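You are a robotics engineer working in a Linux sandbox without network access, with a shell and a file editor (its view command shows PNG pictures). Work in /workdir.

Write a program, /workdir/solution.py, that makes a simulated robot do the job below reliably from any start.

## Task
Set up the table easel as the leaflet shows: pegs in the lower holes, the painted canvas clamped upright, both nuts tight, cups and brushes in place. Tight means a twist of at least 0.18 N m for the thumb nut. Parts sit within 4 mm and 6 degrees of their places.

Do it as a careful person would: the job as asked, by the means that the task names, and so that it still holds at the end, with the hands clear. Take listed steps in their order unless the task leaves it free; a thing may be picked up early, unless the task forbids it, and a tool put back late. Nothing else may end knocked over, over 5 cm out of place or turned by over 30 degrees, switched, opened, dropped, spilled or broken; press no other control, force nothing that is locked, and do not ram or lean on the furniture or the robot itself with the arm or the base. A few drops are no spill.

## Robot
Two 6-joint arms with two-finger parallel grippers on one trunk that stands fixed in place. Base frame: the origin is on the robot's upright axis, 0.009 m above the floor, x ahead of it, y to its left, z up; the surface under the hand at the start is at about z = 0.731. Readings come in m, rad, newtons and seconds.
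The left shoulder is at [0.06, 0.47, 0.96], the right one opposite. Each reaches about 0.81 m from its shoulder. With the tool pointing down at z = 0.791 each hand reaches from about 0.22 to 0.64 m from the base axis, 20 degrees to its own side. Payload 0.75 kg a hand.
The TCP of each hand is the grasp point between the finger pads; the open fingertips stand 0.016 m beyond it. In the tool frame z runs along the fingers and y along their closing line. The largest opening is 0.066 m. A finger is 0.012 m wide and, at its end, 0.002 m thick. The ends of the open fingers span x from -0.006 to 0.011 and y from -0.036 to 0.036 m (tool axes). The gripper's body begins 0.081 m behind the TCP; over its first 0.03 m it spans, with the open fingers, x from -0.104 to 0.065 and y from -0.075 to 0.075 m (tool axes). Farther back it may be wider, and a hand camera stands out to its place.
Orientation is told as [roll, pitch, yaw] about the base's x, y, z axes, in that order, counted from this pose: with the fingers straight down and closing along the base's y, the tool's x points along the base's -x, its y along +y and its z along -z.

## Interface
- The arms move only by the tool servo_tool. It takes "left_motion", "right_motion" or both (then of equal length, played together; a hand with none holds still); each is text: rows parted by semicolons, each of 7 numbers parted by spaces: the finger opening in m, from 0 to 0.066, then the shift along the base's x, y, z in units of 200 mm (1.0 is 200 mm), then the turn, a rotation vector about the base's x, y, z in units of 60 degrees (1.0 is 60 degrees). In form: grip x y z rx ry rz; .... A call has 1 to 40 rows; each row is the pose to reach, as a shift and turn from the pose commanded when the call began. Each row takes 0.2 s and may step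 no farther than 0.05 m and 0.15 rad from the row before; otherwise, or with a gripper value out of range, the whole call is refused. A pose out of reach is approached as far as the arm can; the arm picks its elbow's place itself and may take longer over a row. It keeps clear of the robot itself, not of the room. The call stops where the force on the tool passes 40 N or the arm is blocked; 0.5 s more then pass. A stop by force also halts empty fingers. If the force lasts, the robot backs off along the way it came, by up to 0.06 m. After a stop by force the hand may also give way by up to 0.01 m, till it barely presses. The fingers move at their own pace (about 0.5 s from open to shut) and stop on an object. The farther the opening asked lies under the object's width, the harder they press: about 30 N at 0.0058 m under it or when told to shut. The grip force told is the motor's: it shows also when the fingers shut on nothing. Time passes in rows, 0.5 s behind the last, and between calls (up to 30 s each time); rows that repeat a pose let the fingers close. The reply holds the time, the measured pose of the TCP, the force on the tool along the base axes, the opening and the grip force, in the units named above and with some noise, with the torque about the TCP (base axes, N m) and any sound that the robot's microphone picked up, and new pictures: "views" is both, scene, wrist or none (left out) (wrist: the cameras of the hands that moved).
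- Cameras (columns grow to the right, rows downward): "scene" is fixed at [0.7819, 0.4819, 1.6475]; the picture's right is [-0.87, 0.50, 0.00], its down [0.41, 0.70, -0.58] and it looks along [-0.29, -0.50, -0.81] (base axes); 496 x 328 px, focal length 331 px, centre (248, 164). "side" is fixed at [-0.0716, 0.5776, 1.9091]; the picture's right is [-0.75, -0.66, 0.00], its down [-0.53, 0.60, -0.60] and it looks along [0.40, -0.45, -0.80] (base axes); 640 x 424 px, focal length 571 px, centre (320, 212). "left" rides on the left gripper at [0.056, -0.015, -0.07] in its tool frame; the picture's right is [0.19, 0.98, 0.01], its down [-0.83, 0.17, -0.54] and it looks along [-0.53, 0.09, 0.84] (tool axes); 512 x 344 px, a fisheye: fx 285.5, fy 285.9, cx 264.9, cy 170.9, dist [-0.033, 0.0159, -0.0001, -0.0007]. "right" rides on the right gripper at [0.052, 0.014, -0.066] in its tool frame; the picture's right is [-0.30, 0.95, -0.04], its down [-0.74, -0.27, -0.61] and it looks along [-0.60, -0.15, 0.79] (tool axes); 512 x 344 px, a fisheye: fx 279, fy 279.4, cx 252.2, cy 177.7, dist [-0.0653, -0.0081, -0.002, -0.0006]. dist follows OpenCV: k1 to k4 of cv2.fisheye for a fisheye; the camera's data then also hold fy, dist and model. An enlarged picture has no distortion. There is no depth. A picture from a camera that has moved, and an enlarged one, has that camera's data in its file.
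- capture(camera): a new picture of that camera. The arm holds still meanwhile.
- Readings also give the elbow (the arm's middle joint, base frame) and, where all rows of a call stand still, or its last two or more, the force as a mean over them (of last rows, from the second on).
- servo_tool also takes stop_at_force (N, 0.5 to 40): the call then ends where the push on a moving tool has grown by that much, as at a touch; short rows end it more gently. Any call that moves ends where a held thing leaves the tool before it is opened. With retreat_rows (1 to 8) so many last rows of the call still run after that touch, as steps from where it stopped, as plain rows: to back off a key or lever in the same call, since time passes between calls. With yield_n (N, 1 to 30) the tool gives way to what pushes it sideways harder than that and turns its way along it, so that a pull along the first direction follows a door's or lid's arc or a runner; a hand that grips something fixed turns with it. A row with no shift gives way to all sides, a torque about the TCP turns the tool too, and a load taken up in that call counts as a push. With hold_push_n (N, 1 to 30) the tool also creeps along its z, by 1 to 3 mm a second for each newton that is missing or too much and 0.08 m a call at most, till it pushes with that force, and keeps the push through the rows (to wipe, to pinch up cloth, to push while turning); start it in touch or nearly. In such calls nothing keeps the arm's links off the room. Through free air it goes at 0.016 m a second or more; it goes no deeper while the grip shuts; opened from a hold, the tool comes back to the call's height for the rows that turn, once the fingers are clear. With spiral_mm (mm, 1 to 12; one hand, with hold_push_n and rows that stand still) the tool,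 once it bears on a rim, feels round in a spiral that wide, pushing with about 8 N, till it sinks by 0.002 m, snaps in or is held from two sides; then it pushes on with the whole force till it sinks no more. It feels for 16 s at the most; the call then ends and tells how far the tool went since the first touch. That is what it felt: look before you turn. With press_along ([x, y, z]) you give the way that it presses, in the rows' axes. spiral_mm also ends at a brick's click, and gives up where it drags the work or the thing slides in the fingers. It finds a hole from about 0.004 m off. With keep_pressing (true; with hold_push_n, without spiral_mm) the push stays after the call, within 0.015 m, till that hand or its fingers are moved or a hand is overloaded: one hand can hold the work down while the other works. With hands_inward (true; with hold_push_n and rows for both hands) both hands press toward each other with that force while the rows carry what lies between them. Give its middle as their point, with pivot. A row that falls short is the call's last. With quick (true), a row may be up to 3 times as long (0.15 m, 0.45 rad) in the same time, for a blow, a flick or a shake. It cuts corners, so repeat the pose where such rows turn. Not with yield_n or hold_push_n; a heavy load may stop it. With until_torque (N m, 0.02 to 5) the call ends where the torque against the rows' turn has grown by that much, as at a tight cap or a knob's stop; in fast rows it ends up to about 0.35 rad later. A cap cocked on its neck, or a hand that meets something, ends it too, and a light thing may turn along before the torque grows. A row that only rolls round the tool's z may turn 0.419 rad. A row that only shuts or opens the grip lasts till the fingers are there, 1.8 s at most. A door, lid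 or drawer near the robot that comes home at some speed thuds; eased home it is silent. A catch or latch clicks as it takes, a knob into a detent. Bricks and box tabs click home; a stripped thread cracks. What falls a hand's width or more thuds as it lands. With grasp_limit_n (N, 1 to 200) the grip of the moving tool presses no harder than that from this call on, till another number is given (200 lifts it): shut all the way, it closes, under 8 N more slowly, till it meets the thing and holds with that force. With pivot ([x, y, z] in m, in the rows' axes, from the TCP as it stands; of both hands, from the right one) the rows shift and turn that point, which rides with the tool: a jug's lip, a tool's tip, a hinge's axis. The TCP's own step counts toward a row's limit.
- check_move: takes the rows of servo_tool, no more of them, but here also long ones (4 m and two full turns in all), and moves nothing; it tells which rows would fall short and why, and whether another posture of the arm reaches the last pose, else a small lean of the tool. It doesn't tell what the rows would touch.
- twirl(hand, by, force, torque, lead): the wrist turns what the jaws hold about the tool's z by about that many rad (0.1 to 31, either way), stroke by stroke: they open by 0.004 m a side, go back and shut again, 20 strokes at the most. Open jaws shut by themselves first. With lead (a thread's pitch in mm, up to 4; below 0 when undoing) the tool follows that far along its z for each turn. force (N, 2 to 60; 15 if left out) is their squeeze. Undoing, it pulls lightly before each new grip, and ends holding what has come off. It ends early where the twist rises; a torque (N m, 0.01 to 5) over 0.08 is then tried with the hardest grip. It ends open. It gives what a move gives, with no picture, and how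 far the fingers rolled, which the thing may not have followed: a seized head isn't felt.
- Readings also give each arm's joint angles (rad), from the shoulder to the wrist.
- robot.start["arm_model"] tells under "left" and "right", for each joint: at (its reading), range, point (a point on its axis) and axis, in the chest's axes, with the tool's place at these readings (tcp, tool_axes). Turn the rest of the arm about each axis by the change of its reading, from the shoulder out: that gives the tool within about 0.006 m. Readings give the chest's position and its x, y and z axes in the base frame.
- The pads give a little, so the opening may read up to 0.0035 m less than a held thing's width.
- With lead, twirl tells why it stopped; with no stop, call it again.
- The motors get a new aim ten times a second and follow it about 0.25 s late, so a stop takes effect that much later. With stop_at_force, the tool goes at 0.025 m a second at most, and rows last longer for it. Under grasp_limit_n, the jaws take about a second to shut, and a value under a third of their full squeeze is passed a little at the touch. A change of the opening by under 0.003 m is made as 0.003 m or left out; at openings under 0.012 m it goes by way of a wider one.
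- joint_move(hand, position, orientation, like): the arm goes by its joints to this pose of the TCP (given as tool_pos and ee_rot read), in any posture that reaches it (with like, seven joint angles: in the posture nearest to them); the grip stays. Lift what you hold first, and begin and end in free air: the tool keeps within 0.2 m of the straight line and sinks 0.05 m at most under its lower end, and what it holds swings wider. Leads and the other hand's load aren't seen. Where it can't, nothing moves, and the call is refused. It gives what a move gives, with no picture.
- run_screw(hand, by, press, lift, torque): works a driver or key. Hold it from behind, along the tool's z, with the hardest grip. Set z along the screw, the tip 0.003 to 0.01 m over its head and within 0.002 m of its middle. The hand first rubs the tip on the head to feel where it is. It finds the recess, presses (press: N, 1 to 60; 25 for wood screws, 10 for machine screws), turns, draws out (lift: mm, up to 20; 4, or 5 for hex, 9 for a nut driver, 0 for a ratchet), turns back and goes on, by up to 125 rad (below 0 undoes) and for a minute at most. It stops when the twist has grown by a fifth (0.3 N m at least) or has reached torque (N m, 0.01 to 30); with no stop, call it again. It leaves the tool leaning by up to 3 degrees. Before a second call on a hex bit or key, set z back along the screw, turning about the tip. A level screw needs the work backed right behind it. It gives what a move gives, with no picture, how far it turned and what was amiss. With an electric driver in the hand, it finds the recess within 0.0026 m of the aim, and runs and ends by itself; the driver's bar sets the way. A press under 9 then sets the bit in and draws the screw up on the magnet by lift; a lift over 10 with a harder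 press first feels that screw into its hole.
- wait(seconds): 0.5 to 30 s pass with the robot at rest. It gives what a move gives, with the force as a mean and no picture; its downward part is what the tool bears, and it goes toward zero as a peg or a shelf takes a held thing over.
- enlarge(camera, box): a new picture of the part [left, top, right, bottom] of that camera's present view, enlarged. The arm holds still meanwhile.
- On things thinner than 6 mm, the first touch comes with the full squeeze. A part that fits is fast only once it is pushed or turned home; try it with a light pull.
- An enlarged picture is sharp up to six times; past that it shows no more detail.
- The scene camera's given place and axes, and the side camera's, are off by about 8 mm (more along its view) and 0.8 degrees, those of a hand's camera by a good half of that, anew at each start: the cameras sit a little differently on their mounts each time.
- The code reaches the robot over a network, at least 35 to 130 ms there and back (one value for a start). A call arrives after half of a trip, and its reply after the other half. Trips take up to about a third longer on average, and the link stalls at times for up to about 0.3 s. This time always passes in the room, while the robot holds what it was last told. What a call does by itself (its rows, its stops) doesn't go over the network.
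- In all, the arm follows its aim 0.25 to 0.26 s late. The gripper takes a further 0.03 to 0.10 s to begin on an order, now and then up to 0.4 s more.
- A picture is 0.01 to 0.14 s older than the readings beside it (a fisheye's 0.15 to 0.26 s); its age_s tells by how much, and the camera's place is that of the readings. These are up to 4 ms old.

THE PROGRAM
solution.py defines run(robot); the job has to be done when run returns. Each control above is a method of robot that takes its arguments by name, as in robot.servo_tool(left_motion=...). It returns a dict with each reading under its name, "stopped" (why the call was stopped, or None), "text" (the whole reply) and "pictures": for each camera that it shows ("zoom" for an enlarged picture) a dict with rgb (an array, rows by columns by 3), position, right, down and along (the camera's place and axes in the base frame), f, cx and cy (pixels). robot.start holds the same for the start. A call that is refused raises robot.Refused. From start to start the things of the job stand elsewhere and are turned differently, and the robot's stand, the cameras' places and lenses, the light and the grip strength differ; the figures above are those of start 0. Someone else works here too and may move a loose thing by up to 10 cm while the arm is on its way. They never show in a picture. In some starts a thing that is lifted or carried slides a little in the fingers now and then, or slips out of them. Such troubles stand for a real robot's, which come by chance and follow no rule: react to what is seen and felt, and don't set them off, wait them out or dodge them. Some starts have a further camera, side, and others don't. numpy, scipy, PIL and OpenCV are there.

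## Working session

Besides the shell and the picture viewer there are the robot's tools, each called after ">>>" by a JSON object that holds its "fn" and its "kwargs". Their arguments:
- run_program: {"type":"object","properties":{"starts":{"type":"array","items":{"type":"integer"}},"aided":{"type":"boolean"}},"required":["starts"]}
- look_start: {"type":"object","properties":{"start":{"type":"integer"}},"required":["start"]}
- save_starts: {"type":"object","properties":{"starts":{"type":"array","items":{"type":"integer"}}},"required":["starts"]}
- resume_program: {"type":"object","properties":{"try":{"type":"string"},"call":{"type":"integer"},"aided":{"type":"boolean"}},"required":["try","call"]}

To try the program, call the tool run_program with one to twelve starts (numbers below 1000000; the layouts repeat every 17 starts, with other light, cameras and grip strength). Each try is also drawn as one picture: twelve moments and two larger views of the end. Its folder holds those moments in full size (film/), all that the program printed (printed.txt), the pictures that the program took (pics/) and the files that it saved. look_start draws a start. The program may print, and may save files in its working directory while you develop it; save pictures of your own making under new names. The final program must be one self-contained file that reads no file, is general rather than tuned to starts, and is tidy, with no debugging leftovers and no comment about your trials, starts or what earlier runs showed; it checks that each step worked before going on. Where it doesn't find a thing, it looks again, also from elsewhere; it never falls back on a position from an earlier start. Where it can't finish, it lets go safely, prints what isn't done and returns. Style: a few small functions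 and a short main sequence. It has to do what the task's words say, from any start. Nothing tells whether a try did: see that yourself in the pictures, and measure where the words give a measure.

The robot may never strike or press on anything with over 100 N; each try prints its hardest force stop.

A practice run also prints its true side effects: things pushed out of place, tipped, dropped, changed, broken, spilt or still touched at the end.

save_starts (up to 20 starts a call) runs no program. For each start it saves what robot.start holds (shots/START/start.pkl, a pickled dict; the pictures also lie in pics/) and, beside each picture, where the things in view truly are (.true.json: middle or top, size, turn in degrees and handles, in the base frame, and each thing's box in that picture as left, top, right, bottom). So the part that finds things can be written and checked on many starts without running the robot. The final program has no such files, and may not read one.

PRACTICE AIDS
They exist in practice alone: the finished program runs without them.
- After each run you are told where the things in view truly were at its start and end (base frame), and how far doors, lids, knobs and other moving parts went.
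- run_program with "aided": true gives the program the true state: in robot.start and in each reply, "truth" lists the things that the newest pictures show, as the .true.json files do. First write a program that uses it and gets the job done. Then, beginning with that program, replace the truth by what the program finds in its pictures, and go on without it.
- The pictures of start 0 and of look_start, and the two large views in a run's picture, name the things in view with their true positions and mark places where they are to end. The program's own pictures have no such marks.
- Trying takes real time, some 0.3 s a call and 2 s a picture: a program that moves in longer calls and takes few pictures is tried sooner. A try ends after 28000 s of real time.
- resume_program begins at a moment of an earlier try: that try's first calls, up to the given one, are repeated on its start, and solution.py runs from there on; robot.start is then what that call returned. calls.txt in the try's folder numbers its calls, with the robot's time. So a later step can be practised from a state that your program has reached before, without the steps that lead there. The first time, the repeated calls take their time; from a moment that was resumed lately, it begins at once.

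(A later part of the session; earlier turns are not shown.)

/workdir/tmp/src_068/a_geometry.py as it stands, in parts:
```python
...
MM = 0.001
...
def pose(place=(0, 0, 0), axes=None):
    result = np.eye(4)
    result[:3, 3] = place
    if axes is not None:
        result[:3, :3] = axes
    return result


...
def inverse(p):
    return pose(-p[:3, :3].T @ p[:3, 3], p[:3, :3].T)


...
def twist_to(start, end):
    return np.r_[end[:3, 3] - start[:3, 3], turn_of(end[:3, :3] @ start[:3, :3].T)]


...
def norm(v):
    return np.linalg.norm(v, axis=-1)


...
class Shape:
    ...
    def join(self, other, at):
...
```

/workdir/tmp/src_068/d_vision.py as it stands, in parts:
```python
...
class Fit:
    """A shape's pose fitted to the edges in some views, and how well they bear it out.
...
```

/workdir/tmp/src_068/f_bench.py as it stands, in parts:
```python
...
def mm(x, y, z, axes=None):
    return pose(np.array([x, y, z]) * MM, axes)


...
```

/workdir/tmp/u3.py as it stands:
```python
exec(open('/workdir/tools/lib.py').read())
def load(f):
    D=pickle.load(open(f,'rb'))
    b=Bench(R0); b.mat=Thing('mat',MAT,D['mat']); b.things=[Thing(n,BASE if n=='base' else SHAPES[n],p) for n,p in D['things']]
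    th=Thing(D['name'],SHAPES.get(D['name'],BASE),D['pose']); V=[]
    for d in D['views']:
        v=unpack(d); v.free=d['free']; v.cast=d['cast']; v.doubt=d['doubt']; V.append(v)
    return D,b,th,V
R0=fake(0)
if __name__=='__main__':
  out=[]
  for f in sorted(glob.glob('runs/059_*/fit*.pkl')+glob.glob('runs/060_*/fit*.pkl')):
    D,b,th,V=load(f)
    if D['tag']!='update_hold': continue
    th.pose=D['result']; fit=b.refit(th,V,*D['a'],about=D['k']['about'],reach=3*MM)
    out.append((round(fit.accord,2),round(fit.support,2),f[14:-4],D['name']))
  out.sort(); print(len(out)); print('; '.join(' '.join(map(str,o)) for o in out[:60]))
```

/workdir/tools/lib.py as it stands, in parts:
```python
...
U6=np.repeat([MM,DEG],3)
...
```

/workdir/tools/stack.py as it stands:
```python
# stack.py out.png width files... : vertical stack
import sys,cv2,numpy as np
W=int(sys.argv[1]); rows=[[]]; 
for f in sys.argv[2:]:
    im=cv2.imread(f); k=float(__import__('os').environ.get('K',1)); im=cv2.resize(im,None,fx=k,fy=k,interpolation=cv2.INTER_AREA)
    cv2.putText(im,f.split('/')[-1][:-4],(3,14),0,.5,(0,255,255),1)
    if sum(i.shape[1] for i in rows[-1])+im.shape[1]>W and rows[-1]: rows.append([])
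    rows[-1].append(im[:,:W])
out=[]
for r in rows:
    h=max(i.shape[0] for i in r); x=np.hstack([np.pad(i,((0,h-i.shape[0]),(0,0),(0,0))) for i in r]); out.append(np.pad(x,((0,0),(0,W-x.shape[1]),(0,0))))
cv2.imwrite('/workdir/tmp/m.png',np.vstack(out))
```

```bash
cd /workdir && cat src/e_plan.py; grep -n "FINGERTIP\|^PAD\|^STAND_OFF\|^LOOSE" src/*.py | head; grep -n -A16 "^def strain\|^def facing" src/ee_grips.py
```

```text
# ---------------------------------------------------------------- keeping clear

class Thing:
    """Something in the room. It goes along with its holder: a hand, or the part it is fitted to."""

    def __init__(self, name, shape, at):
        self.name, self.shape, self.holder, self.local = name, shape, None, at
        self.seat, self.fitted, self.tumbled, self.failures = None, False, False, 0

    @property
    def pose(self):
        return self.holder.pose @ self.local if self.holder else self.local

    @pose.setter
    def pose(self, at):
        self.local = inverse(self.holder.pose) @ at if self.holder else at

    @property
    def fallen(self):
        return not self.holder and bool(self.pose[2, 2] < 0.9)

    def pass_to(self, holder):
        at, self.holder = self.pose, holder
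        self.pose = at

    def way_out(self):
        """The shift that lifts it clear of where it rests."""
        return carry(self.seat.pose, self.seat.hover) - self.pose[:3, 3] if self.seat else Z * 0.04

    def corners(self, margin=0.006):
        signs = np.array([(x, y, z) for x in (-1, 1) for y in (-1, 1) for z in (-1, 1)])
        points = np.vstack([carry(middle, signs * half) for middle, half in self.shape.boxes])
        return carry(self.pose, np.where(signs < 0, points.min(0) - margin, points.max(0) + margin))


def beads(*strings):
    """Spheres (x, y, z, radius) strung between pairs of spheres given in mm."""
    spheres = []
    for first, last in strings:
        count = int(norm(np.subtract(last, first)[:3]) / (first[3] + last[3]) * 2.2) + 2
        spheres.append(np.linspace(first, last, count if first != last else 1))
    return np.vstack(spheres) * MM


FOREARM_BEADS = beads(((0, 0, 0, 45), (0, 0, 170, 30)))
FORK_BEADS = beads(((0, 0, -95, 42), (0, 0, -55, 46)), ((0, 0, 0, 40),) * 2)
WRIST_BEADS = beads(((0, 0, 28, 40), (0, 0, 55, 40)))
PALM_BEADS = beads(((-22, 0, -113, 23), (-2, 0, -113, 23)), ((-9, -67, -86, 14), (-9, 67, -86, 14)),
                   ((9, -67, -86, 14), (9, 67, -86, 14)), ((-30, 0, -93, 11),) * 2, ((22, -15, -94, 11), (22, 15, -94, 11)),
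                   ((-73, -12, -121, 16), (-73, 12, -121, 16)), ((-96, -13, -110, 16), (-96, 13, -110, 16)))
FINGER_BEADS = beads(((-4, 1.5, 13.5, 2.8), (-16, 11, -28, 10)), ((7, 1.5, 13.5, 2.8), (16, 11, -28, 10)),
                     ((1.5, 1.5, 13.5, 2.8),) * 2, ((-16, 15, -42, 14), (18, 15, -42, 14)), ((-10, 16, -62, 15), (10, 16, -62, 15)))


def hand_beads(arm, opening):
    finger = FINGER_BEADS + (0, opening / 2, 0, 0)
    camera = np.r_[arm.told_mount[:3, 3] - Z * 14 * MM, 13 * MM]
    return np.vstack([PALM_BEADS, camera, finger, finger * (1, -1, 1, 1)])


def shape_beads(shape):
    """Spheres that fill a shape."""
    spheres = []
    for middle, half in shape.boxes:
        radius = max(half.min(), 4 * MM)
        spans = [np.linspace(-1, 1, int(np.ceil(h / radius))) * max(h - radius, 0) for h in half]
        centres = carry(middle, np.stack(np.meshgrid(*spans), -1).reshape(-1, 3))
        spheres.append(np.c_[centres, np.full(len(centres), 1.3 * radius)])
    return np.vstack(spheres)


def placed(spheres, poses):
    centres = spheres[:, :3] @ np.swapaxes(poses[..., :3, :3], -1, -2) + poses[..., None, :3, 3]
    return np.concatenate([centres, np.broadcast_to(spheres[:, 3:], centres.shape[:-1] + (1,))], -1)


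def arm_beads(arm, joints, hand):
    return np.concatenate([placed(spheres, poses) for spheres, poses in
                           zip((FOREARM_BEADS, FORK_BEADS, WRIST_BEADS, hand), links(joints, arm.shoulder))], -2)


class Obstacles:
    """Boxes and spheres to keep clear of."""

    def __init__(self, things, spheres=np.zeros((0, 4))):
        boxes = [(thing.pose @ middle, half) for thing in things for middle, half in thing.shape.boxes]
        self.frames = np.array([inverse(middle)[:3] for middle, _ in boxes], np.float32)
        self.halves = np.array([half for _, half in boxes], np.float32)
        self.spheres = spheres

    def gap(self, spheres):
        """The least distance to any obstacle, for each set of spheres."""
        if spheres.size > 200000 and len(spheres) > 1:
            return np.concatenate([self.gap(some) for some in np.array_split(spheres, 2)])
        flat = spheres.reshape(-1, 4).astype(np.float32)
        centres, squares = flat[:, :3].T.copy(), np.ones(len(flat), np.float32)
        for frame, half in zip(self.frames, self.halves):
            beyond = np.maximum(abs(frame[:, :3] @ centres + frame[:, 3:]) - half[:, None], 0)
            squares = np.minimum(squares, (beyond * beyond).sum(0))
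        nearest = np.sqrt(squares)
        if len(self.spheres):
            nearest = np.minimum(nearest, (cdist(flat[:, :3], self.spheres[:, :3]) - self.spheres[:, 3]).min(1))
        return (nearest - flat[:, 3]).reshape(spheres.shape[:-1]).min(-1)


def route(arm, goal, gaps, chance, margin=0.02):
    """A short list of joint values that leads to the goal. gaps(joints) tells the distances that have to stay open."""
    start = arm.joints
    ends = np.array([start, goal])
    end_gaps, end_tools = gaps(ends), arm.tool_at(ends)[:, :3, 3]

    def free_share(a, b):
        joints = np.linspace(a, b, int(abs(b - a).max() / 0.03) + 2)
        away = norm(arm.tool_at(joints)[:, None, :3, 3] - end_tools)
        needed = np.minimum(margin, (end_gaps - 0.002 + 0.12 * away[..., None]).min(1))
        return np.cumprod((gaps(joints) >= needed).all(1)).mean()

    def grow(tree, guess):
        for path in (tree[0], min(tree, key=lambda path: norm(path[-1] - guess))):
            share = free_share(path[-1], guess)
            if share == 1:
                tree.append(path + [guess])
                return True
        if share * norm(guess - path[-1]) > 0.2:
            tree.append(path + [path[-1] + 0.7 * share * (guess - path[-1])])
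        return False

    def shortened(path):
        onward = next((k for k in range(len(path) - 1, 1, -1) if free_share(path[0], path[k]) == 1), 1)
        return [path[onward]] + shortened(path[onward:]) if path[1:] else []

    if free_share(start, goal) == 1:
        return [goal]
    trees = [[start]], [[goal]]
    for attempt in range(1500):
        spread = 0.15 + attempt / 700
        guess = start + (goal - start) * chance.uniform(-0.1, 1.1) + spread * chance.normal(size=6) * (0.6, 0.6, 0.6, 1, 1, 1)
        guess = np.clip(guess - (0, 0.8 * spread, 0, 0, 0, 0), LOWEST, HIGHEST)
        if grow(trees[0], guess) & grow(trees[1], guess):
            return shortened(trees[0][-1] + trees[1][-1][-2::-1])
    return None


def facing(direction, hint):
    """Axes whose z is the direction and whose x is as near to the hint as it can be."""
    z = unit(direction)
    y = unit(np.cross(z, hint))
    return np.stack([np.cross(y, z), y, z], -1)


def sighting_pose(arm, eye, target, spin=0.0):
    """The tool's pose at which its camera stands at the eye and sees the target past the fingers."""
    tool = hinge(2, spin)
    tool[..., :3, :3] = facing(np.subtract(target, eye), (-1, 0, -0.2)) @ tool[..., :3, :3] @ FREE_SIGHT.T
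    tool[..., :3, 3] = eye - tool[..., :3, :3] @ arm.mount[:3, 3]
    return tool


def box_around(view, points, least=90):
    """The square of a picture that holds these points."""
    pixels = np.clip(view.pixels(points), 0, view.size)
    side = np.clip(np.ptp(pixels, axis=0).max() + 12, least, view.size.min())
    corner = np.clip((pixels.min(0) + pixels.max(0) - side) / 2, 0, view.size - side)
    return np.r_[corner, corner + side]
src/ee_grips.py:5:PAD = np.array([1.5, 0, 13]) * MM       # where the fingers bear on a thing, in the tool's frame
src/ee_grips.py:6:FINGERTIP = np.array([(-6.5, 0, 16), (9.5, 0, 16)]) * MM
src/ee_grips.py:7:STAND_OFF = pose(-Z * 0.03)
src/ee_grips.py:49:        grip.tool = shifted(grip.tool, down * (reach * MM - (carry(grip.tool, FINGERTIP) @ down).max()))
src/g_search.py:8:LOOSE = [0.005] * 3 + [0.05, 0.05, 0.15]
src/h_skills.py:8:LOOSE_GRIP = 7                  # a tighter one may wedge an upright in its holder
src/h_skills.py:282:    tools[:, 2, 3] = carry(part.pose, part.shape.rows[:, :3])[:, 2].min() + 4 * MM - (tools[:, 2, :3] @ FINGERTIP.T).min(1)
src/hh_touch.py:9:    ends = FINGERTIP @ np.swapaxes(axes, 1, 2)
107:def strain(arm, tools, obstacles, opening):
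108-    """How awkward each series of tool poses (last axis) is: infinite if out of reach or too near to something."""
109-    joints = arm.solve(tools)
110-    spare = leeway(joints).min(-1)
111-    fine = (spare > 0.005) & (abs(np.diff(joints, axis=-2)).max((-1, -2)) < 1.2)
112-    gap = obstacles.gap(arm_beads(arm, joints[fine], padded(hand_beads(arm, opening)))).min(-1, initial=1)
113-    costs = np.full(spare.shape, np.inf)
114-    costs[fine] = 0.08 / (spare[fine] + 0.025) + np.interp(gap / MM, (-1, 1, 3, 12), (3.5, 0.6, 0.25, 0.05), left=np.inf)
115-    return costs
116-
117-
118-def best_poses(arm, grips, choices, extra, leave, room, obstacles):
119-    """For each grip the least cost of holding the part at one of its choices of pose, and that pose.
120-
121-    leave holds the shifts by which the part comes or goes."""
122-    at = choices @ np.array([grip.tool for grip in grips])[:, None]
123-    series = np.stack([at @ STAND_OFF, at] + [pose(shift) @ at for shift in leave], 2)
```

```bash
cd /workdir && for d in runs/068_start{104,113,105,117} runs/066_start{108,102,103}; do echo == $d; grep -h "touch\|press\|helper\|STATE n\|CANVAS" $d/log.txt | cut -c1-140; done; ls runs/068_start113 | grep -v "^v\|^fit\|^reg\|^state"
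```

```text
== runs/068_start104
STATE n9 call 948 time 1688.3
  touch right [ 0.24 -0.61  0.76] [ 0.2 -0.4 -0.5] [0.2 0.8 1.9] [956 t1717 cpu352]
  press True [-1.3  0.1 -2.3] [-1.4 -1.4  6.7]
  helper [-1.2  0.2 -2.7] [-1.1 -2.   6. ]
  helper [-0.8  0.3 -2. ] [-0.7 -0.8  2.9]
STATE n10 call 1158 time 2143.5
  touch right [-0.63  0.23  0.74] [-0.3 -1.2 -0.5] [0.6 0.4 1.1] [1163 t2157 cpu368]
  press True [-2.2 -0.2 -4.9] [0.4 0.  6.4]
  helper [-2.4 -0.1 -6.1] [-0.2  0.1  3.7]
  helper [-2.8 -1.4 -9.9] [1.  0.2 0. ]
== runs/068_start113
STATE n9 call 1059 time 1986.8
  touch right [-0.36 -0.59  0.72] [ 0.3 -0.1  0.2] [0.4 0.7 1. ] [1066 t2016 cpu419]
  press True [-2.2 -0.  -2.4] [-2.7 -3.   5.1]
  helper [-3.7  1.8 -4.8] [-0.5 -0.2  1.8]
  helper [-3.8  1.2 -5.6] [ 0.  -0.2 -0.7]
STATE n10 call 1352 time 2587.1
  touch left [-0.28 -0.61  0.74] [-0.9  0.6  0.5] [-0.6  0.   1.3] [1359 t2611 cpu486]
  press True [-2.4 -0.5 -0.7] [-2.   1.6  6.6]
  helper [-2.3 -0.9 -1. ] [-1.5  2.5  5.3]
  helper [ 0.2 -0.7 -1.1] [-0.3  1.2  1. ]
== runs/068_start105
STATE n9 call 864 time 1457.1
  touch right [-0.3   0.63  0.72] [ 0.2  0.5 -0.1] [-0.1  0.5  0.3] [871 t1480 cpu238]
  press True [-1.8  0.6 -3.6] [-3.3 -4.1  6.7]
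  helper [-1.5  1.4 -3.6] [-2.2 -1.5  5.2]
  helper [ 0.2  1.6 -3. ] [-0.2 -1.2  1. ]
STATE n10 call 1100 time 1894.3
  touch left [-0.05 -0.69  0.73] [1.2 0.  0.7] [ 1.2 -0.7  0.9] [1107 t1916 cpu254]
  press True [-1.3 -0.2 -0.9] [ 1.4 -1.3  0. ]
  helper [-1.5 -0.3 -0.9] [ 2.1 -3.3  0.6]
  helper [-2.5 -1.  -0.3] [-0.4  0.9 -0.3]
  CANVAS [13.9  0.3 -0. ]
  touch right [-0.11  0.21  0.97] [ 0.4 -0.1 -0.3] [-2.4 -0.8  1.2] [1593 t2800 cpu327]
  CANVAS [12.8  0.1 -0. ]
  touch right [ 0.14 -0.18  0.97] [ 1.5 -2.2 -0.2] [-1.6 -1.4  2.7] [1619 t2858 cpu330]
  CANVAS [-1.1  0.   0. ]
== runs/068_start117
STATE n9 call 834 time 1485.7
  touch right [-0.39 -0.58  0.72] [-0.7 -0.4  1.2] [ 1.1 -0.1  1.4] [840 t1505 cpu278]
  press False [-4.6 -0.1 -8.2] [-0.7  0.   3.1]
  touch right [-0.39 -0.58  0.72] [-0.3 -0.2 -0. ] [0.4 0.  1.1] [851 t1516 cpu278]
  press True [-1.7 -0.2 -3.7] [ 0.1 -1.5  6. ]
  helper [-2.   0.1 -3.8] [-0.1 -1.2  6.1]
  helper [-2.6  0.9 -3.4] [-0.3 -0.8  2.5]
STATE n10 call 1072 time 1923.8
  touch left [-0.29 -0.58  0.76] [-0.8  0.2  1. ] [ 0.8 -0.3  1.3] [1080 t1947 cpu293]
  press True [-2.1  0.1 -1.9] [-1.   0.1  6.6]
  helper [-2.5 -0.  -2.3] [-0.8 -0.3  5.4]
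  helper [-0.5  0.5 -4.1] [-0.7  0.7  5. ]
  CANVAS [ 0.3 -0.   0. ]
== runs/066_start108
STATE n9 call 803 time 1379.5
  touch left [-0.31 -0.67  0.67] [ 0.2 -0.3  1.4] [-2.7  1.4  0.8] [813 t1409 cpu193]
  helper [ 2.3  1.8 -6. ] [-3.4  2.4  0.5]
  helper [ 3.4  2.1 -6. ] [ 2.  -0.7 -0.1]
STATE n9 call 928 time 1717.8
  touch left [-0.39 -0.64  0.66] [-0.8 -0.4 -0.6] [-2.3  0.2  0.1] [941 t1743 cpu202]
  helper [ 1.8  2.4 -4.7] [-0.9  1.3  0.8]
  helper [ 2.8  3.8 -5.3] [-1.5  0.4  0.2]
STATE n9 call 1013 time 1876.1
  touch left [0.43 0.58 0.69] [ 0.7 -0.1 -0.1] [-2.7  2.4  0.8] [1023 t1897 cpu208]
  helper [ 1.6  0.7 -2.9] [-3.3  1.8  3.8]
  helper [ 1.6  1.  -3. ] [0.1 1.1 0.5]
STATE n9 call 1087 time 2011.1
  touch left [0.09 0.71 0.69] [-0.8  1.  -1.9] [-3.   1.5  0.6] [1099 t2035 cpu218]
  helper [ 0.2  1.3 -4.7] [-0.9  1.2  1.8]
  helper [ 0.3  1.5 -5. ] [-1.5  0.   1.2]
STATE n9 call 1161 time 2146.8
  touch left [-0.24 -0.72  0.65] [-0.   1.1 -2. ] [-2.   2.6  0. ] [1174 t2173 cpu227]
  helper [ 2.1  3.  -6.4] [-2.1  0.9  0.9]
  helper [ 2.1  3.2 -6.6] [-0.6 -0.1  1.5]
STATE n10 call 1281 time 2345.0
  touch right [-0.36  0.52  0.77] [-0.4  0.6  0.8] [0.9 1.  0.9] [1286 t2360 cpu239]
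  helper [-0.4 -1.3 -4.2] [0.5 0.4 0.9]
  helper [-0.8 -1.8 -4.7] [-2.5 -0.2  0.5]
STATE n10 call 1418 time 2681.9
  touch right [-0.34  0.59  0.74] [-0.8 -1.7 -1.8] [-1.5 -1.8  1. ] [1431 t2710 cpu249]
  helper [-1.3 -2.  -5.3] [-0.9 -1.2  0.8]
  helper [-1.4 -2.  -5.1] [-1.7 -1.2  0. ]
STATE n10 call 1493 time 2826.6
  touch right [ 0.39 -0.54  0.75] [-0.4  0.  -2.1] [-3.8 -1.3  1.8] [1500 t2849 cpu259]
  helper [ 0.4 -0.9 -4.7] [-2.5 -1.3  1.1]
  helper [ 1.1 -1.8 -4.7] [-1.2  0.2  0.6]
== runs/066_start102
STATE n9 call 765 time 1360.4
  touch right [-0.09  0.7   0.71] [ 0.  -0.6 -0.7] [ 0.4 -0.2  0.7] [774 t1383 cpu191]
  helper [-1.2 -0.2 -1.7] [-0.3  0.1  4.3]
  helper [-2.   1.  -1.5] [ 0.  -0.2  1.4]
STATE n10 call 971 time 1802.3
  touch left [-0.32 -0.56  0.76] [0.7 0.3 0.7] [ 0.6 -0.8  1.3] [981 t1824 cpu200]
  helper [-1.4 -0.4 -2.6] [ 0.8 -0.9  4.4]
  helper [-1.4 -0.4 -1.9] [-1.6  1.4  1. ]
STATE n10 call 1148 time 2205.2
  touch left [0.27 0.61 0.75] [-0.4 -0.1  0.4] [-0.8 -0.4  1.4] [1161 t2229 cpu208]
  helper [-1.1 -0.5 -1.9] [0.3 0.5 4.8]
  helper [-0.9 -0.2 -1.4] [-0.4  0.9  1. ]
  touch right [ 0.11 -0.24  0.97] [ 1.7 -1.9 -0.4] [-3.6 -1.5  0.8] [1538 t2836 cpu239]
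== runs/066_start103
STATE n9 call 911 time 1599.9
  touch left [-0.47  0.57  0.67] [0.3 0.3 1.4] [1.1 0.2 1.1] [922 t1621 cpu263]
  helper [-2.3  0.5 -3.5] [ 0.5 -0.8  5.3]
  helper [-4.4 -0.6 -2.7] [-0.6  0.  -0.7]
STATE n10 call 1108 time 2014.6
  touch left [-0.36  0.53  0.77] [-1.1  1.4 -2.3] [ 0.8 -1.6  3.2] [1121 t2038 cpu273]
  helper [-2.2  1.3 -3. ] [-1.6  1.3  4.4]
  helper [-1.9  1.  -2.1] [-0.9  1.3 -0.5]
calls.txt
film
film.png
log.txt
pics
printed.txt
solution.py
```

```bash
cd /workdir && ls runs/068_start113/v* | tail -12; ls runs/068_start104/v* | tail -4; tail -3 runs/068_start113/printed.txt runs/068_start104/printed.txt; ls runs/068_start113/film; K=0.8 python tools/stack.py 1420 $(ls runs/068_start113/v*ledge* | tail -1) $(ls runs/068_start104/v*ledge* | tail -1)
```

```text
runs/068_start113/v087_line_up_cup.jpg
runs/068_start113/v088_misplacement_cup.jpg
runs/068_start113/v089_update_hold_yellowbrush.jpg
runs/068_start113/v090_line_up_yellowbrush.jpg
runs/068_start113/v091_misplacement_yellowbrush.jpg
runs/068_start113/v092_update_hold_greenbrush.jpg
runs/068_start113/v093_line_up_greenbrush.jpg
runs/068_start113/v094_misplacement_greenbrush.jpg
runs/068_start113/v095_update_hold_bluebrush.jpg
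runs/068_start113/v096_line_up_bluebrush.jpg
runs/068_start113/v097_misplacement_bluebrush.jpg
runs/068_start113/v098_canvas_offset_canvas.jpg
runs/068_start104/v074_update_hold_bluebrush.jpg
runs/068_start104/v075_line_up_bluebrush.jpg
runs/068_start104/v076_misplacement_bluebrush.jpg
runs/068_start104/v077_canvas_offset_canvas.jpg
00_0s.png
01_78s.png
02_177s.png
03_304s.png
04_479s.png
05_774s.png
06_1181s.png
07_1455s.png
08_1794s.png
09_2222s.png
10_3043s.png
11_3525s.pngtail: option used in invalid context -- 3
```

View /workdir/tmp/m.png

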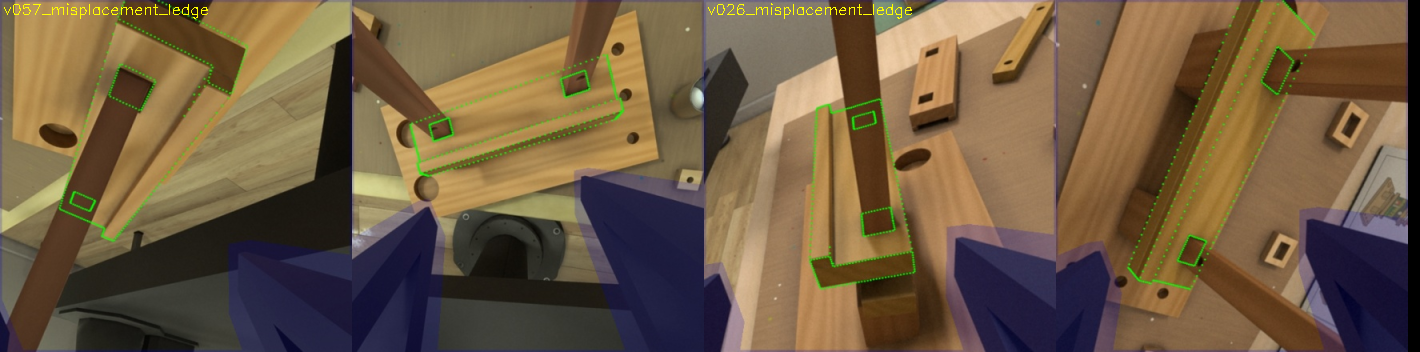

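```bash
cd /workdir && tail -n 3 runs/068_start113/printed.txt runs/068_start104/printed.txt; K=0.8 python tools/stack.py 1420 runs/068_start113/v098* runs/068_start104/v077* runs/068_start105/v*canvas_offset*
```

```text
==> runs/068_start113/printed.txt <==
Stopped: the canvas is not where it should be.
fitted 16 [1823 t3525 cpu550] MB 715

==> runs/068_start104/printed.txt <==
Stopped: the canvas is not where it should be.
fitted 16 [1777 t3188 cpu420] MB 838
```

View /workdir/tmp/m.png

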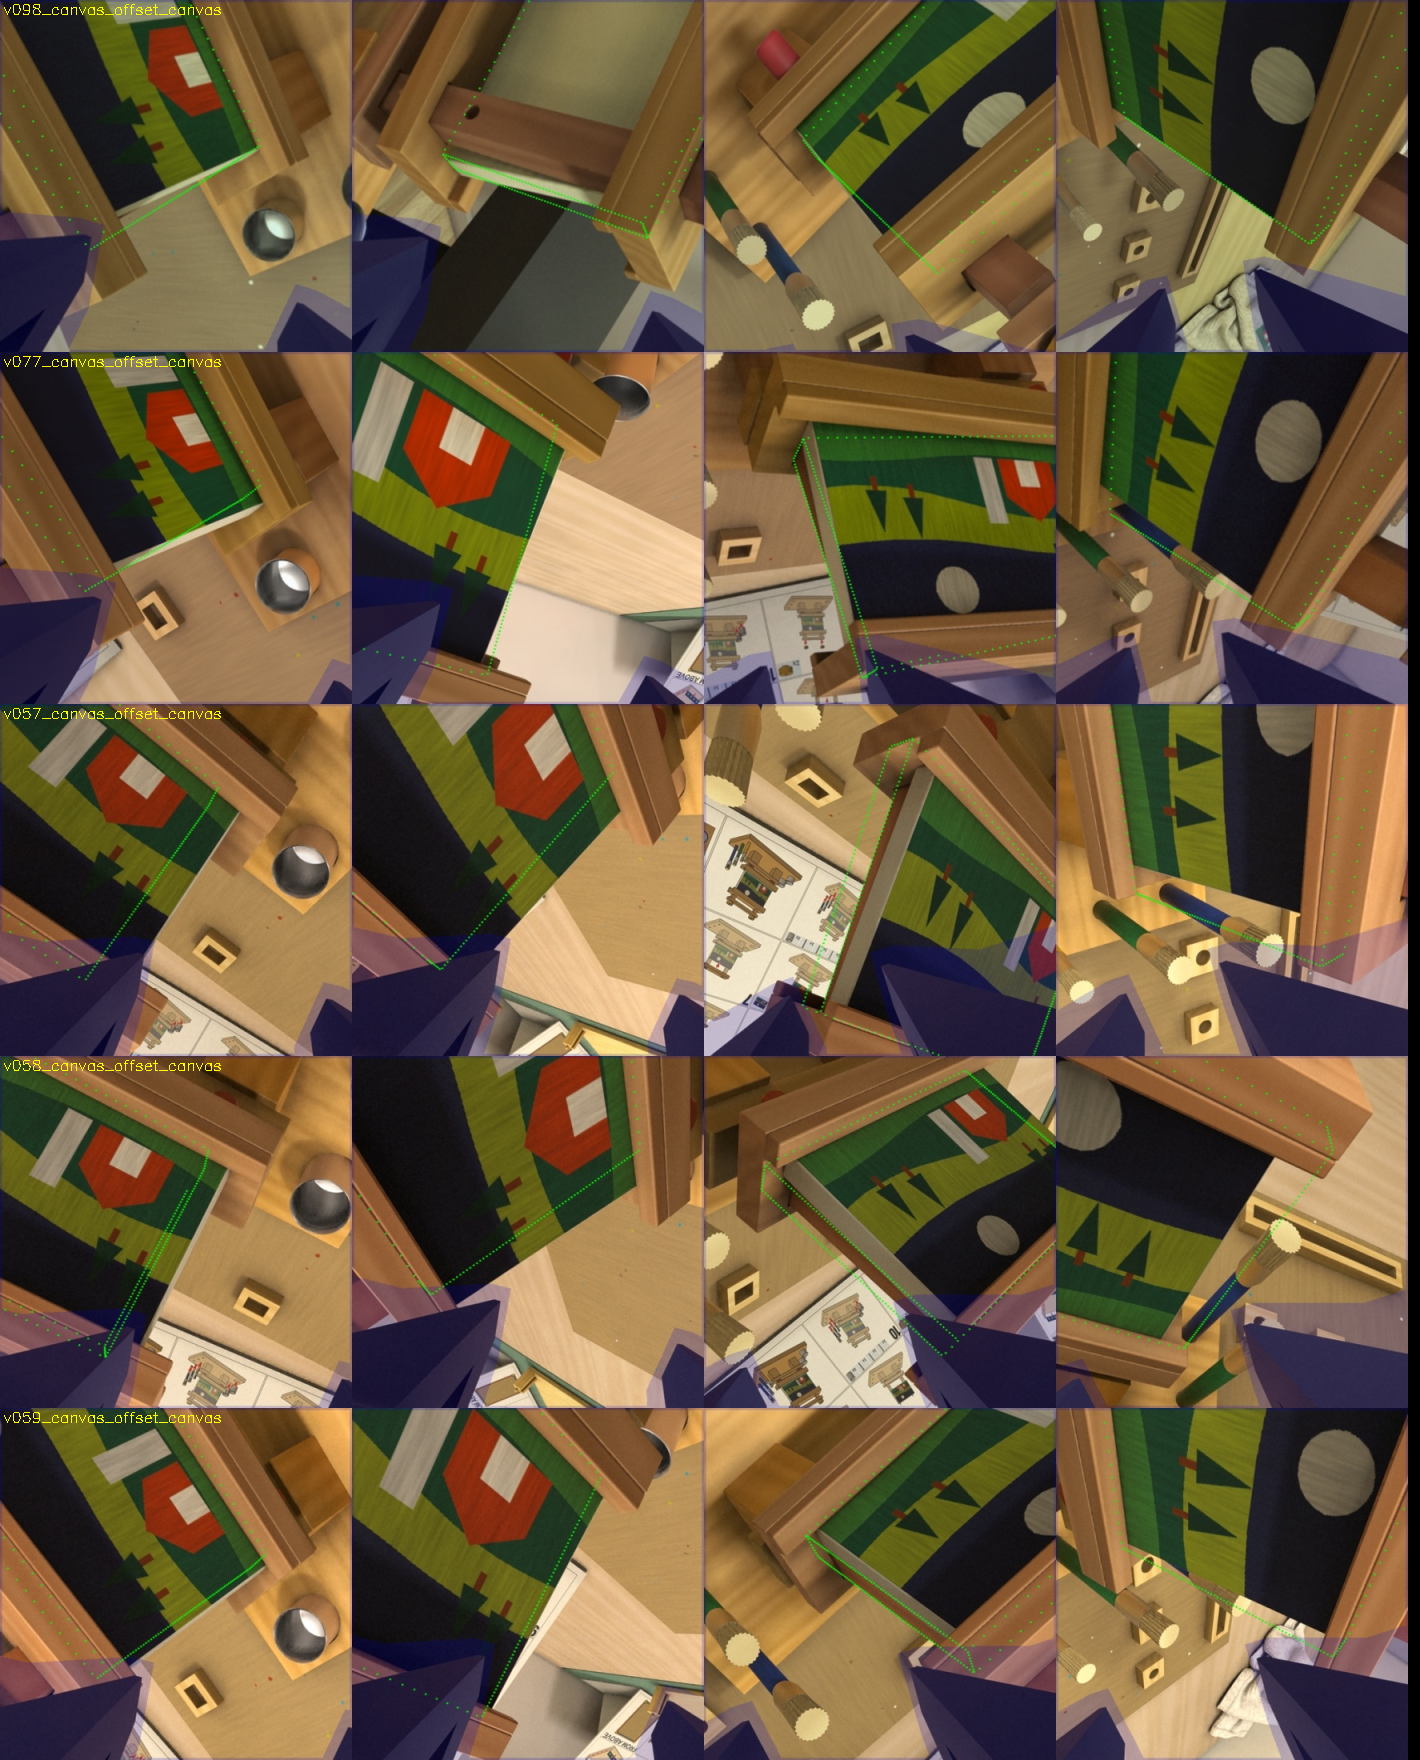

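```bash
cd /workdir && grep -B2 -h "CANVAS" runs/068_start105/log.txt | cut -c1-220; cat > tmp/c1.py <<'E'
import sys; sys.path.insert(0,'/workdir/tmp')
from u3 import *
for f in sorted(glob.glob('runs/068_*/fit*.pkl')):
    D=pickle.load(open(f,'rb'))
    if D['tag']!='canvas_offset': continue
    D,b,th,V=load(f); print(f)
    covers=[(o.shape,o.pose) for o in b.things]
    for s in (0,6,-6,13,-13):
        F=Fit(V,th.shape,th.pose@mm(s,0,0),spread=D['a'][0],frame=th.pose,covers=covers,reach=5*MM,slack=1)
        print('  ',s,(twist_to(np.eye(4),inverse(th.pose)@F.pose)/U6).round(1),round(F.support,2),F.count,round(F.merit,2),(norm(F.values[6:].reshape(-1,3))/MM).round(1))
E
python tmp/c1.py
```

```text
    register [0. 0. 0.]~[1.9 1.9] [0. 0. 0.]~[1.9 1.9] [ 0.4 -0.4 -0.1]~[0.6 1.5] [0. 0. 0.]~[1.9 1.9]
    57 canvas_offset canvas moved [ -0.4 -13.9  -0.    0.    0.1   0.1] sup 0.67 274 0.64
  CANVAS [13.9  0.3 -0. ]
--
    register [0. 0. 0.]~[1.9 1.9] [0. 0. 0.]~[1.9 1.9] [ 0.1 -0.2 -0. ]~[1.2 1.1] [0. 0. 0.]~[1.9 1.9]
    58 canvas_offset canvas moved [ -0.6 -12.8  -0.    0.    0.   -0.1] sup 0.63 329 0.61
  CANVAS [12.8  0.1 -0. ]
--
    register [0. 0. 0.]~[1.9 1.9] [0. 0. 0.]~[1.9 1.9] [0. 0. 0.]~[1.9 1.9] [0. 0. 0.]~[1.9 1.9]
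    59 canvas_offset canvas moved [ 0.1  1.1 -0.   0.  -0.   0. ] sup 0.68 258 0.64
  CANVAS [-1.1  0.   0. ]
runs/068_start104/fit077.pkl
   0 [ 0.9  0.  -0.  -0.  -0.   0. ] 0.36 264 0.34 [0.1 0.1 0.  0. ]
   6 [ 4.9 -0.5 -0.  -0.   0.1 -0.1] 0.5 267 0.47 [0.3 0.2 0.2 0. ]
   -6 [-5.4 -0.   0.   0.   0.  -0. ] 0.42 266 0.39 [0.1 0.  0.  0.1]
   13 [12.1 -0.1 -0.  -0.   0.  -0.1] 0.5 274 0.48 [0.2 0.3 0.1 0.1]
   -13 [-12.8   0.1  -0.    0.   -0.    0. ] 0.46 273 0.43 [0. 0. 0. 0.]
runs/068_start105/fit057.pkl
   0 [ 1.2  0.2 -0.  -0.3 -0.   0. ] 0.59 256 0.55 [0.5 0.1 0.  0.5]
   6 [ 5.4  0.1 -0.  -0.1  0.   0. ] 0.58 257 0.55 [0.4 0.  0.  0.1]
   -6 [-6.4 -0.2 -0.  -0.  -0.  -0. ] 0.48 259 0.46 [0.  0.1 0.  0.2]
   13 [13.9  0.3 -0.  -0.1  0.   0.1] 0.67 274 0.64 [0.  0.1 0.  0.2]
   -13 [-13.1   0.2   0.   -0.2   0.   -0. ] 0.56 254 0.53 [0.1 0.1 0.  0.2]
runs/068_start105/fit058.pkl
   0 [ 1.1  0.1 -0.  -0.3 -0.1 -0. ] 0.59 284 0.56 [0.4 0.1 0.  0.3]
   6 [ 3.2 -0.6  0.  -0.  -0.2 -0. ] 0.58 283 0.55 [0.3 0.2 0.  0.2]
   -6 [-6.  -0.2 -0.  -0.  -0.   0. ] 0.41 284 0.39 [0. 0. 0. 0.]
   13 [12.8  0.1 -0.  -0.   0.  -0.1] 0.63 329 0.61 [0.1 0.1 0.1 0.1]
   -13 [-12.7   0.5   0.   -0.    0.    0.1] 0.54 291 0.51 [0.2 0.  0.  0.2]
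runs/068_start105/fit059.pkl
   0 [-1.1  0.   0.   0.  -0.   0. ] 0.68 258 0.64 [0.  0.2 0.1 0.1]
   6 [ 5.5 -0.  -0.  -0.1  0.  -0. ] 0.52 242 0.48 [0.  0.  0.2 0. ]
   -6 [-5.  -0.1  0.  -0.3  0.  -0. ] 0.62 262 0.59 [0.7 0.  0.4 0.2]
   13 [13.5  0.1  0.  -0.  -0.   0. ] 0.5 235 0.47 [0.2 0.1 0.2 0. ]
   -13 [-12.    0.4  -0.    0.   -0.    0. ] 0.51 262 0.48 [0.1 0.  0.4 0.2]
runs/068_start106/fit076.pkl
   0 [ 3.  -0.  -0.  -0.4  0.1 -0.1] 0.79 269 0.75 [0.7 0.3 0.1 0.3]
   6 [ 3.3 -0.1 -0.  -0.4  0.  -0.1] 0.79 268 0.75 [0.5 0.1 0.3 0.4]
   -6 [-4.8  0.3  0.  -0.2  0.   0.1] 0.45 260 0.43 [0.1 0.1 0.2 0.3]
   13 [13.3 -0.1 -0.   0.   0.  -0. ] 0.42 244 0.39 [0.  0.1 0.  0.1]
   -13 [-12.4  -0.2   0.    0.    0.    0. ] 0.54 272 0.51 [0.1 0.3 0.  0.2]
runs/068_start106/fit077.pkl
   0 [ 0.8 -0.5  0.  -0.  -0.1 -0.1] 0.64 221 0.59 [0.9 0.  1.1 0.3]
   6 [ 2.9  0.1  0.  -0.4 -0.   0. ] 0.76 207 0.71 [0.8 0.1 0.8 0.7]
   -6 [-6.1  0.   0.   0.   0.  -0. ] 0.39 246 0.37 [0.1 0.  0.1 0.1]
   13 [14.5 -0.1 -0.   0.   0.   0. ] 0.4 260 0.37 [0.1 0.  0.  0.1]
   -13 [-12.9  -0.    0.   -0.1   0.   -0. ] 0.49 247 0.46 [0.  0.  0.  0.1]
runs/068_start106/fit078.pkl
   0 [ 0.7 -0.2  0.  -0.4  0.2 -0.2] 0.68 269 0.65 [0.6 0.6 0.1 0.3]
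   6 [ 6.4  0.2 -0.  -0.1  0.   0.1] 0.35 272 0.33 [0.1 0.1 0.  0. ]
   -6 [-6.8 -0.4  0.  -0.1  0.1 -0.1] 0.38 269 0.36 [0.1 0.  0.  0.2]
   13 [12.1  0.2  0.  -0.  -0.   0. ] 0.37 278 0.35 [0.1 0.  0.  0.3]
   -13 [-13.3  -0.2  -0.   -0.1  -0.   -0. ] 0.47 270 0.45 [0.  0.  0.  0.1]
runs/068_start109/fit073.pkl
   0 [ 1.7  0.1 -0.  -0.4  0.  -0. ] 0.71 270 0.67 [0.6 0.  0.2 0.1]
   6 [ 6.7 -0.1 -0.   0.   0.   0. ] 0.5 266 0.47 [0.1 0.  0.1 0. ]
   -6 [-5.6 -0.1 -0.  -0.  -0.   0. ] 0.41 295 0.39 [0.1 0.  0.1 0. ]
   13 [14.3  0.   0.  -0.1 -0.  -0. ] 0.62 267 0.58 [0.1 0.  0.1 0.1]
   -13 [-12.8   0.1   0.   -0.1   0.   -0. ] 0.39 304 0.37 [0.2 0.  0.2 0.2]
runs/068_start111/fit076.pkl
   0 [-0.6 -0.6  0.  -0.2 -0.1 -0.2] 0.61 271 0.57 [0.  0.3 0.  0.1]
   6 [ 6.4 -0.1 -0.  -0.1  0.  -0. ] 0.58 289 0.55 [0.1 0.  0.  0.1]
   -6 [-3.1  0.6 -0.  -0.2 -0.   0.1] 0.41 262 0.38 [0.  0.  0.  0.1]
   13 [13.5 -0.1  0.   0.  -0.  -0. ] 0.61 297 0.58 [0.2 0.2 0.  0. ]
   -13 [-13.9   0.2  -0.   -0.1  -0.    0. ] 0.43 240 0.41 [0.1 0.  0.  0. ]
runs/068_start112/fit071.pkl
   0 [ 0.1 -0.2  0.  -0.2  0.   0. ] 0.75 244 0.7 [1.4 0.2 0.8 0.6]
   6 [ 5.4  0.2  0.  -0.  -0.  -0. ] 0.5 210 0.47 [0.2 0.2 0.  0. ]
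   -6 [-3.8 -0.2  0.  -0.   0.1 -0.1] 0.48 255 0.45 [0.  0.1 0.  0.3]
   13 [12.6 -0.1 -0.   0.   0.   0. ] 0.52 256 0.49 [0.  0.1 0.1 0. ]
   -13 [-14.4   0.2   0.   -0.    0.    0.1] 0.45 271 0.42 [0.2 0.1 0.1 0.4]
runs/068_start113/fit098.pkl
   0 [1.4 0.  0.  0.5 0.1 0. ] 0.48 244 0.45 [0.  0.  0.1 0. ]
   6 [ 4.4  0.8 -0.   0.2  0.1  0.1] 0.45 243 0.42 [0.1 0.  0.1 0.8]
   -6 [-4.9  0.2 -0.  -0.  -0.  -0. ] 0.48 257 0.45 [0.  0.  0.  0.1]
   13 [13.9 -0.   0.   0.  -0.  -0. ] 0.32 159 0.29 [0.4 0.  0.2 0.1]
   -13 [-12.7  -0.1   0.   -0.1   0.   -0. ] 0.46 277 0.44 [0.2 0.  0.1 0.1]
runs/068_start117/fit069.pkl
   0 [ 0.3 -0.   0.  -0.2  0.1 -0.1] 0.68 275 0.64 [0.2 0.  0.8 0.2]
   6 [ 6.1  0.1 -0.  -0.   0.  -0. ] 0.5 256 0.48 [0.1 0.  0.1 0. ]
   -6 [-4.3 -0.3  0.   0.2  0.1 -0.1] 0.48 263 0.46 [0.2 0.  0.1 0.4]
   13 [13.6  0.1  0.  -0.  -0.   0. ] 0.45 197 0.42 [0.  0.  0.1 0.1]
   -13 [-13.7   0.   -0.   -0.   -0.    0. ] 0.49 328 0.47 [0.  0.  0.1 0. ]
```

```bash
cd /workdir && cat > tmp/c1.py <<'E'
import sys; sys.path.insert(0,'/workdir/tmp')
from u3 import *
for f in sorted(glob.glob('runs/068_*/fit*.pkl')+glob.glob('runs/067_*/fit*.pkl')):
    D=pickle.load(open(f,'rb'))
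    if D['tag']!='canvas_offset': continue
    for mode in ('g2','g3.5'):
      D,b,th,V=load(f)
      for v in V: v.rgb=cv2.medianBlur(v.rgb,int(mode[1:])) if mode[0]=='m' else cv2.GaussianBlur(np.float32(v.rgb),(0,0),float(mode[1:]))
      covers=[(o.shape,o.pose) for o in b.things]; out=[]
      for s in (0,3,-3,6,-6,9,-9,13,-13):
        F=Fit(V,th.shape,th.pose@mm(s,0,0),spread=D['a'][0],frame=th.pose,covers=covers,reach=5*MM,slack=1)
        out.append((round(F.support,2),round((inverse(th.pose)@F.pose)[0,3]/MM,1)))
      print(f[14:],mode,round(V[0].focus[0]/norm(V[0].pose[:3,3]-th.pose[:3,3])*MM,1),' '.join(f'{x}:{s}' for s,x in sorted(out)[::-1]))
E
python tmp/c1.py
```

```text
108/fit015.pkl g2 2.9 0.3:0.94 -1.4:0.85 0.5:0.61 7.6:0.32 11.8:0.3 6.8:0.29 -11.2:0.28 -5.4:0.26 -10.1:0.26
108/fit015.pkl g3.5 2.9 0.6:0.89 -0.4:0.76 0.8:0.56 11.8:0.31 -10.3:0.29 -11.2:0.28 7.8:0.27 7.1:0.25 -5.2:0.25
108/fit016.pkl g2 2.6 0.4:0.96 0.3:0.96 0.3:0.96 -8.9:0.35 8.6:0.27 5.8:0.26 -12.5:0.25 -6.3:0.23 12.8:0.18
108/fit016.pkl g3.5 2.6 0.4:0.9 0.3:0.89 0.3:0.89 -9.0:0.34 -6.6:0.23 5.7:0.22 8.6:0.2 -11.4:0.16 14.1:0.12
108/fit017.pkl g2 2.6 0.3:0.87 0.3:0.87 0.4:0.86 9.3:0.37 3.9:0.3 14.4:0.29 -13.3:0.29 -8.9:0.25 -6.3:0.2
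108/fit017.pkl g3.5 2.6 0.5:0.83 0.5:0.82 0.5:0.81 9.3:0.33 3.7:0.32 -13.7:0.32 14.4:0.28 -8.9:0.25 -6.3:0.18
108/fit018.pkl g2 2.6 0.3:0.95 0.2:0.95 0.2:0.95 -8.5:0.48 -8.4:0.47 8.6:0.38 4.4:0.29 12.0:0.24 -13.8:0.2
108/fit018.pkl g3.5 2.6 0.4:0.89 0.3:0.89 0.3:0.88 -8.4:0.51 -8.5:0.5 8.6:0.34 4.4:0.3 -13.9:0.29 12.0:0.24
104/fit077.pkl g2 2.9 5.1:0.35 3.9:0.27 12.2:0.25 7.2:0.19 0.9:0.17 -0.6:0.17 -5.6:0.16 -12.9:0.15 -9.0:0.13
104/fit077.pkl g3.5 2.9 5.2:0.3 3.8:0.25 0.9:0.22 12.3:0.19 7.2:0.19 -0.6:0.19 -13.1:0.13 -7.8:0.11 -4.8:0.09
105/fit057.pkl g2 2.8 1.5:0.49 1.3:0.49 1.1:0.48 13.9:0.36 5.8:0.31 9.2:0.24 -6.9:0.2 -12.9:0.15 -8.3:0.14
105/fit057.pkl g3.5 2.8 1.0:0.5 1.3:0.49 1.5:0.47 14.2:0.33 5.7:0.26 9.2:0.2 -6.7:0.14 -8.7:0.12 -12.5:0.1
105/fit058.pkl g2 2.7 1.2:0.5 2.2:0.48 0.9:0.47 3.3:0.44 9.2:0.3 13.2:0.25 -9.7:0.17 -12.1:0.15 -6.0:0.1
105/fit058.pkl g3.5 2.7 0.7:0.52 0.9:0.51 2.2:0.46 3.3:0.4 9.1:0.24 13.1:0.19 -12.1:0.11 -9.6:0.1 -6.5:0.07
105/fit059.pkl g2 2.7 -4.8:0.57 -5.0:0.57 -1.0:0.43 3.2:0.3 -9.5:0.26 5.1:0.21 -11.5:0.2 8.8:0.19 13.8:0.15
105/fit059.pkl g3.5 2.7 -4.8:0.62 -5.0:0.59 -0.9:0.35 3.1:0.24 -9.6:0.19 14.4:0.18 5.3:0.18 -11.5:0.18 8.9:0.16
106/fit076.pkl g2 2.6 3.2:0.77 3.3:0.76 3.4:0.75 9.0:0.34 13.3:0.19 -3.8:0.17 -12.7:0.17 -4.5:0.16 -10.6:0.16
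106/fit076.pkl g3.5 2.6 3.2:0.65 3.3:0.64 3.4:0.63 9.3:0.21 -4.7:0.16 13.5:0.15 -4.0:0.15 -10.6:0.11 -12.6:0.08
106/fit077.pkl g2 2.6 2.7:0.67 2.9:0.65 0.5:0.58 0.8:0.54 14.6:0.21 -13.1:0.18 -8.9:0.1 8.7:0.09 -5.4:0.09
106/fit077.pkl g3.5 2.6 2.7:0.68 0.4:0.62 2.9:0.61 0.7:0.54 14.6:0.19 -13.1:0.12 -5.5:0.07 -8.8:0.07 8.9:0.06
106/fit078.pkl g2 2.7 0.8:0.58 1.1:0.57 0.9:0.56 10.3:0.31 11.8:0.16 6.7:0.15 -7.8:0.15 -13.0:0.14 -7.0:0.12
106/fit078.pkl g3.5 2.7 0.7:0.59 0.8:0.54 1.1:0.52 10.6:0.3 10.3:0.29 6.6:0.15 -7.2:0.12 -7.8:0.12 -12.0:0.08
109/fit073.pkl g2 2.9 1.8:0.67 1.9:0.64 -2.5:0.35 -9.7:0.26 9.2:0.25 13.9:0.21 -5.5:0.21 7.5:0.19 -13.3:0.16
109/fit073.pkl g3.5 2.9 1.8:0.74 1.9:0.72 -2.5:0.34 -9.8:0.25 -10.2:0.25 9.2:0.24 7.6:0.18 -5.5:0.18 12.8:0.12
111/fit076.pkl g2 2.7 -0.6:0.56 -1.1:0.54 -2.2:0.35 13.0:0.3 1.7:0.3 5.3:0.24 7.9:0.23 -10.6:0.19 -12.0:0.17
111/fit076.pkl g3.5 2.7 -1.5:0.57 -1.1:0.56 -0.8:0.55 13.1:0.3 1.8:0.3 6.5:0.22 7.5:0.2 -10.5:0.18 -11.8:0.17
112/fit071.pkl g2 2.8 -1.0:0.76 0.2:0.69 0.6:0.67 -3.9:0.3 13.0:0.19 9.0:0.18 5.1:0.18 -14.1:0.15 -8.8:0.11
112/fit071.pkl g3.5 2.8 -1.1:0.78 0.1:0.74 0.6:0.67 -4.0:0.31 12.7:0.14 9.1:0.14 -14.0:0.13 5.2:0.11 -8.8:0.09
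113/fit098.pkl g2 2.8 4.4:0.41 3.0:0.4 1.4:0.33 0.5:0.33 7.7:0.17 -4.4:0.17 -12.8:0.15 -9.7:0.14 14.4:0.13
113/fit098.pkl g3.5 2.8 3.1:0.38 4.1:0.37 0.9:0.37 0.4:0.36 -4.3:0.15 7.7:0.13 -12.8:0.13 14.3:0.11 -9.3:0.11
117/fit069.pkl g2 2.9 0.3:0.69 0.2:0.69 0.0:0.66 6.1:0.3 13.3:0.22 -4.2:0.21 8.5:0.18 -8.8:0.15 -13.8:0.15
117/fit069.pkl g3.5 2.9 0.2:0.73 0.1:0.72 0.8:0.63 6.0:0.28 6.9:0.24 14.0:0.23 -4.1:0.21 -8.7:0.13 -12.8:0.09
```

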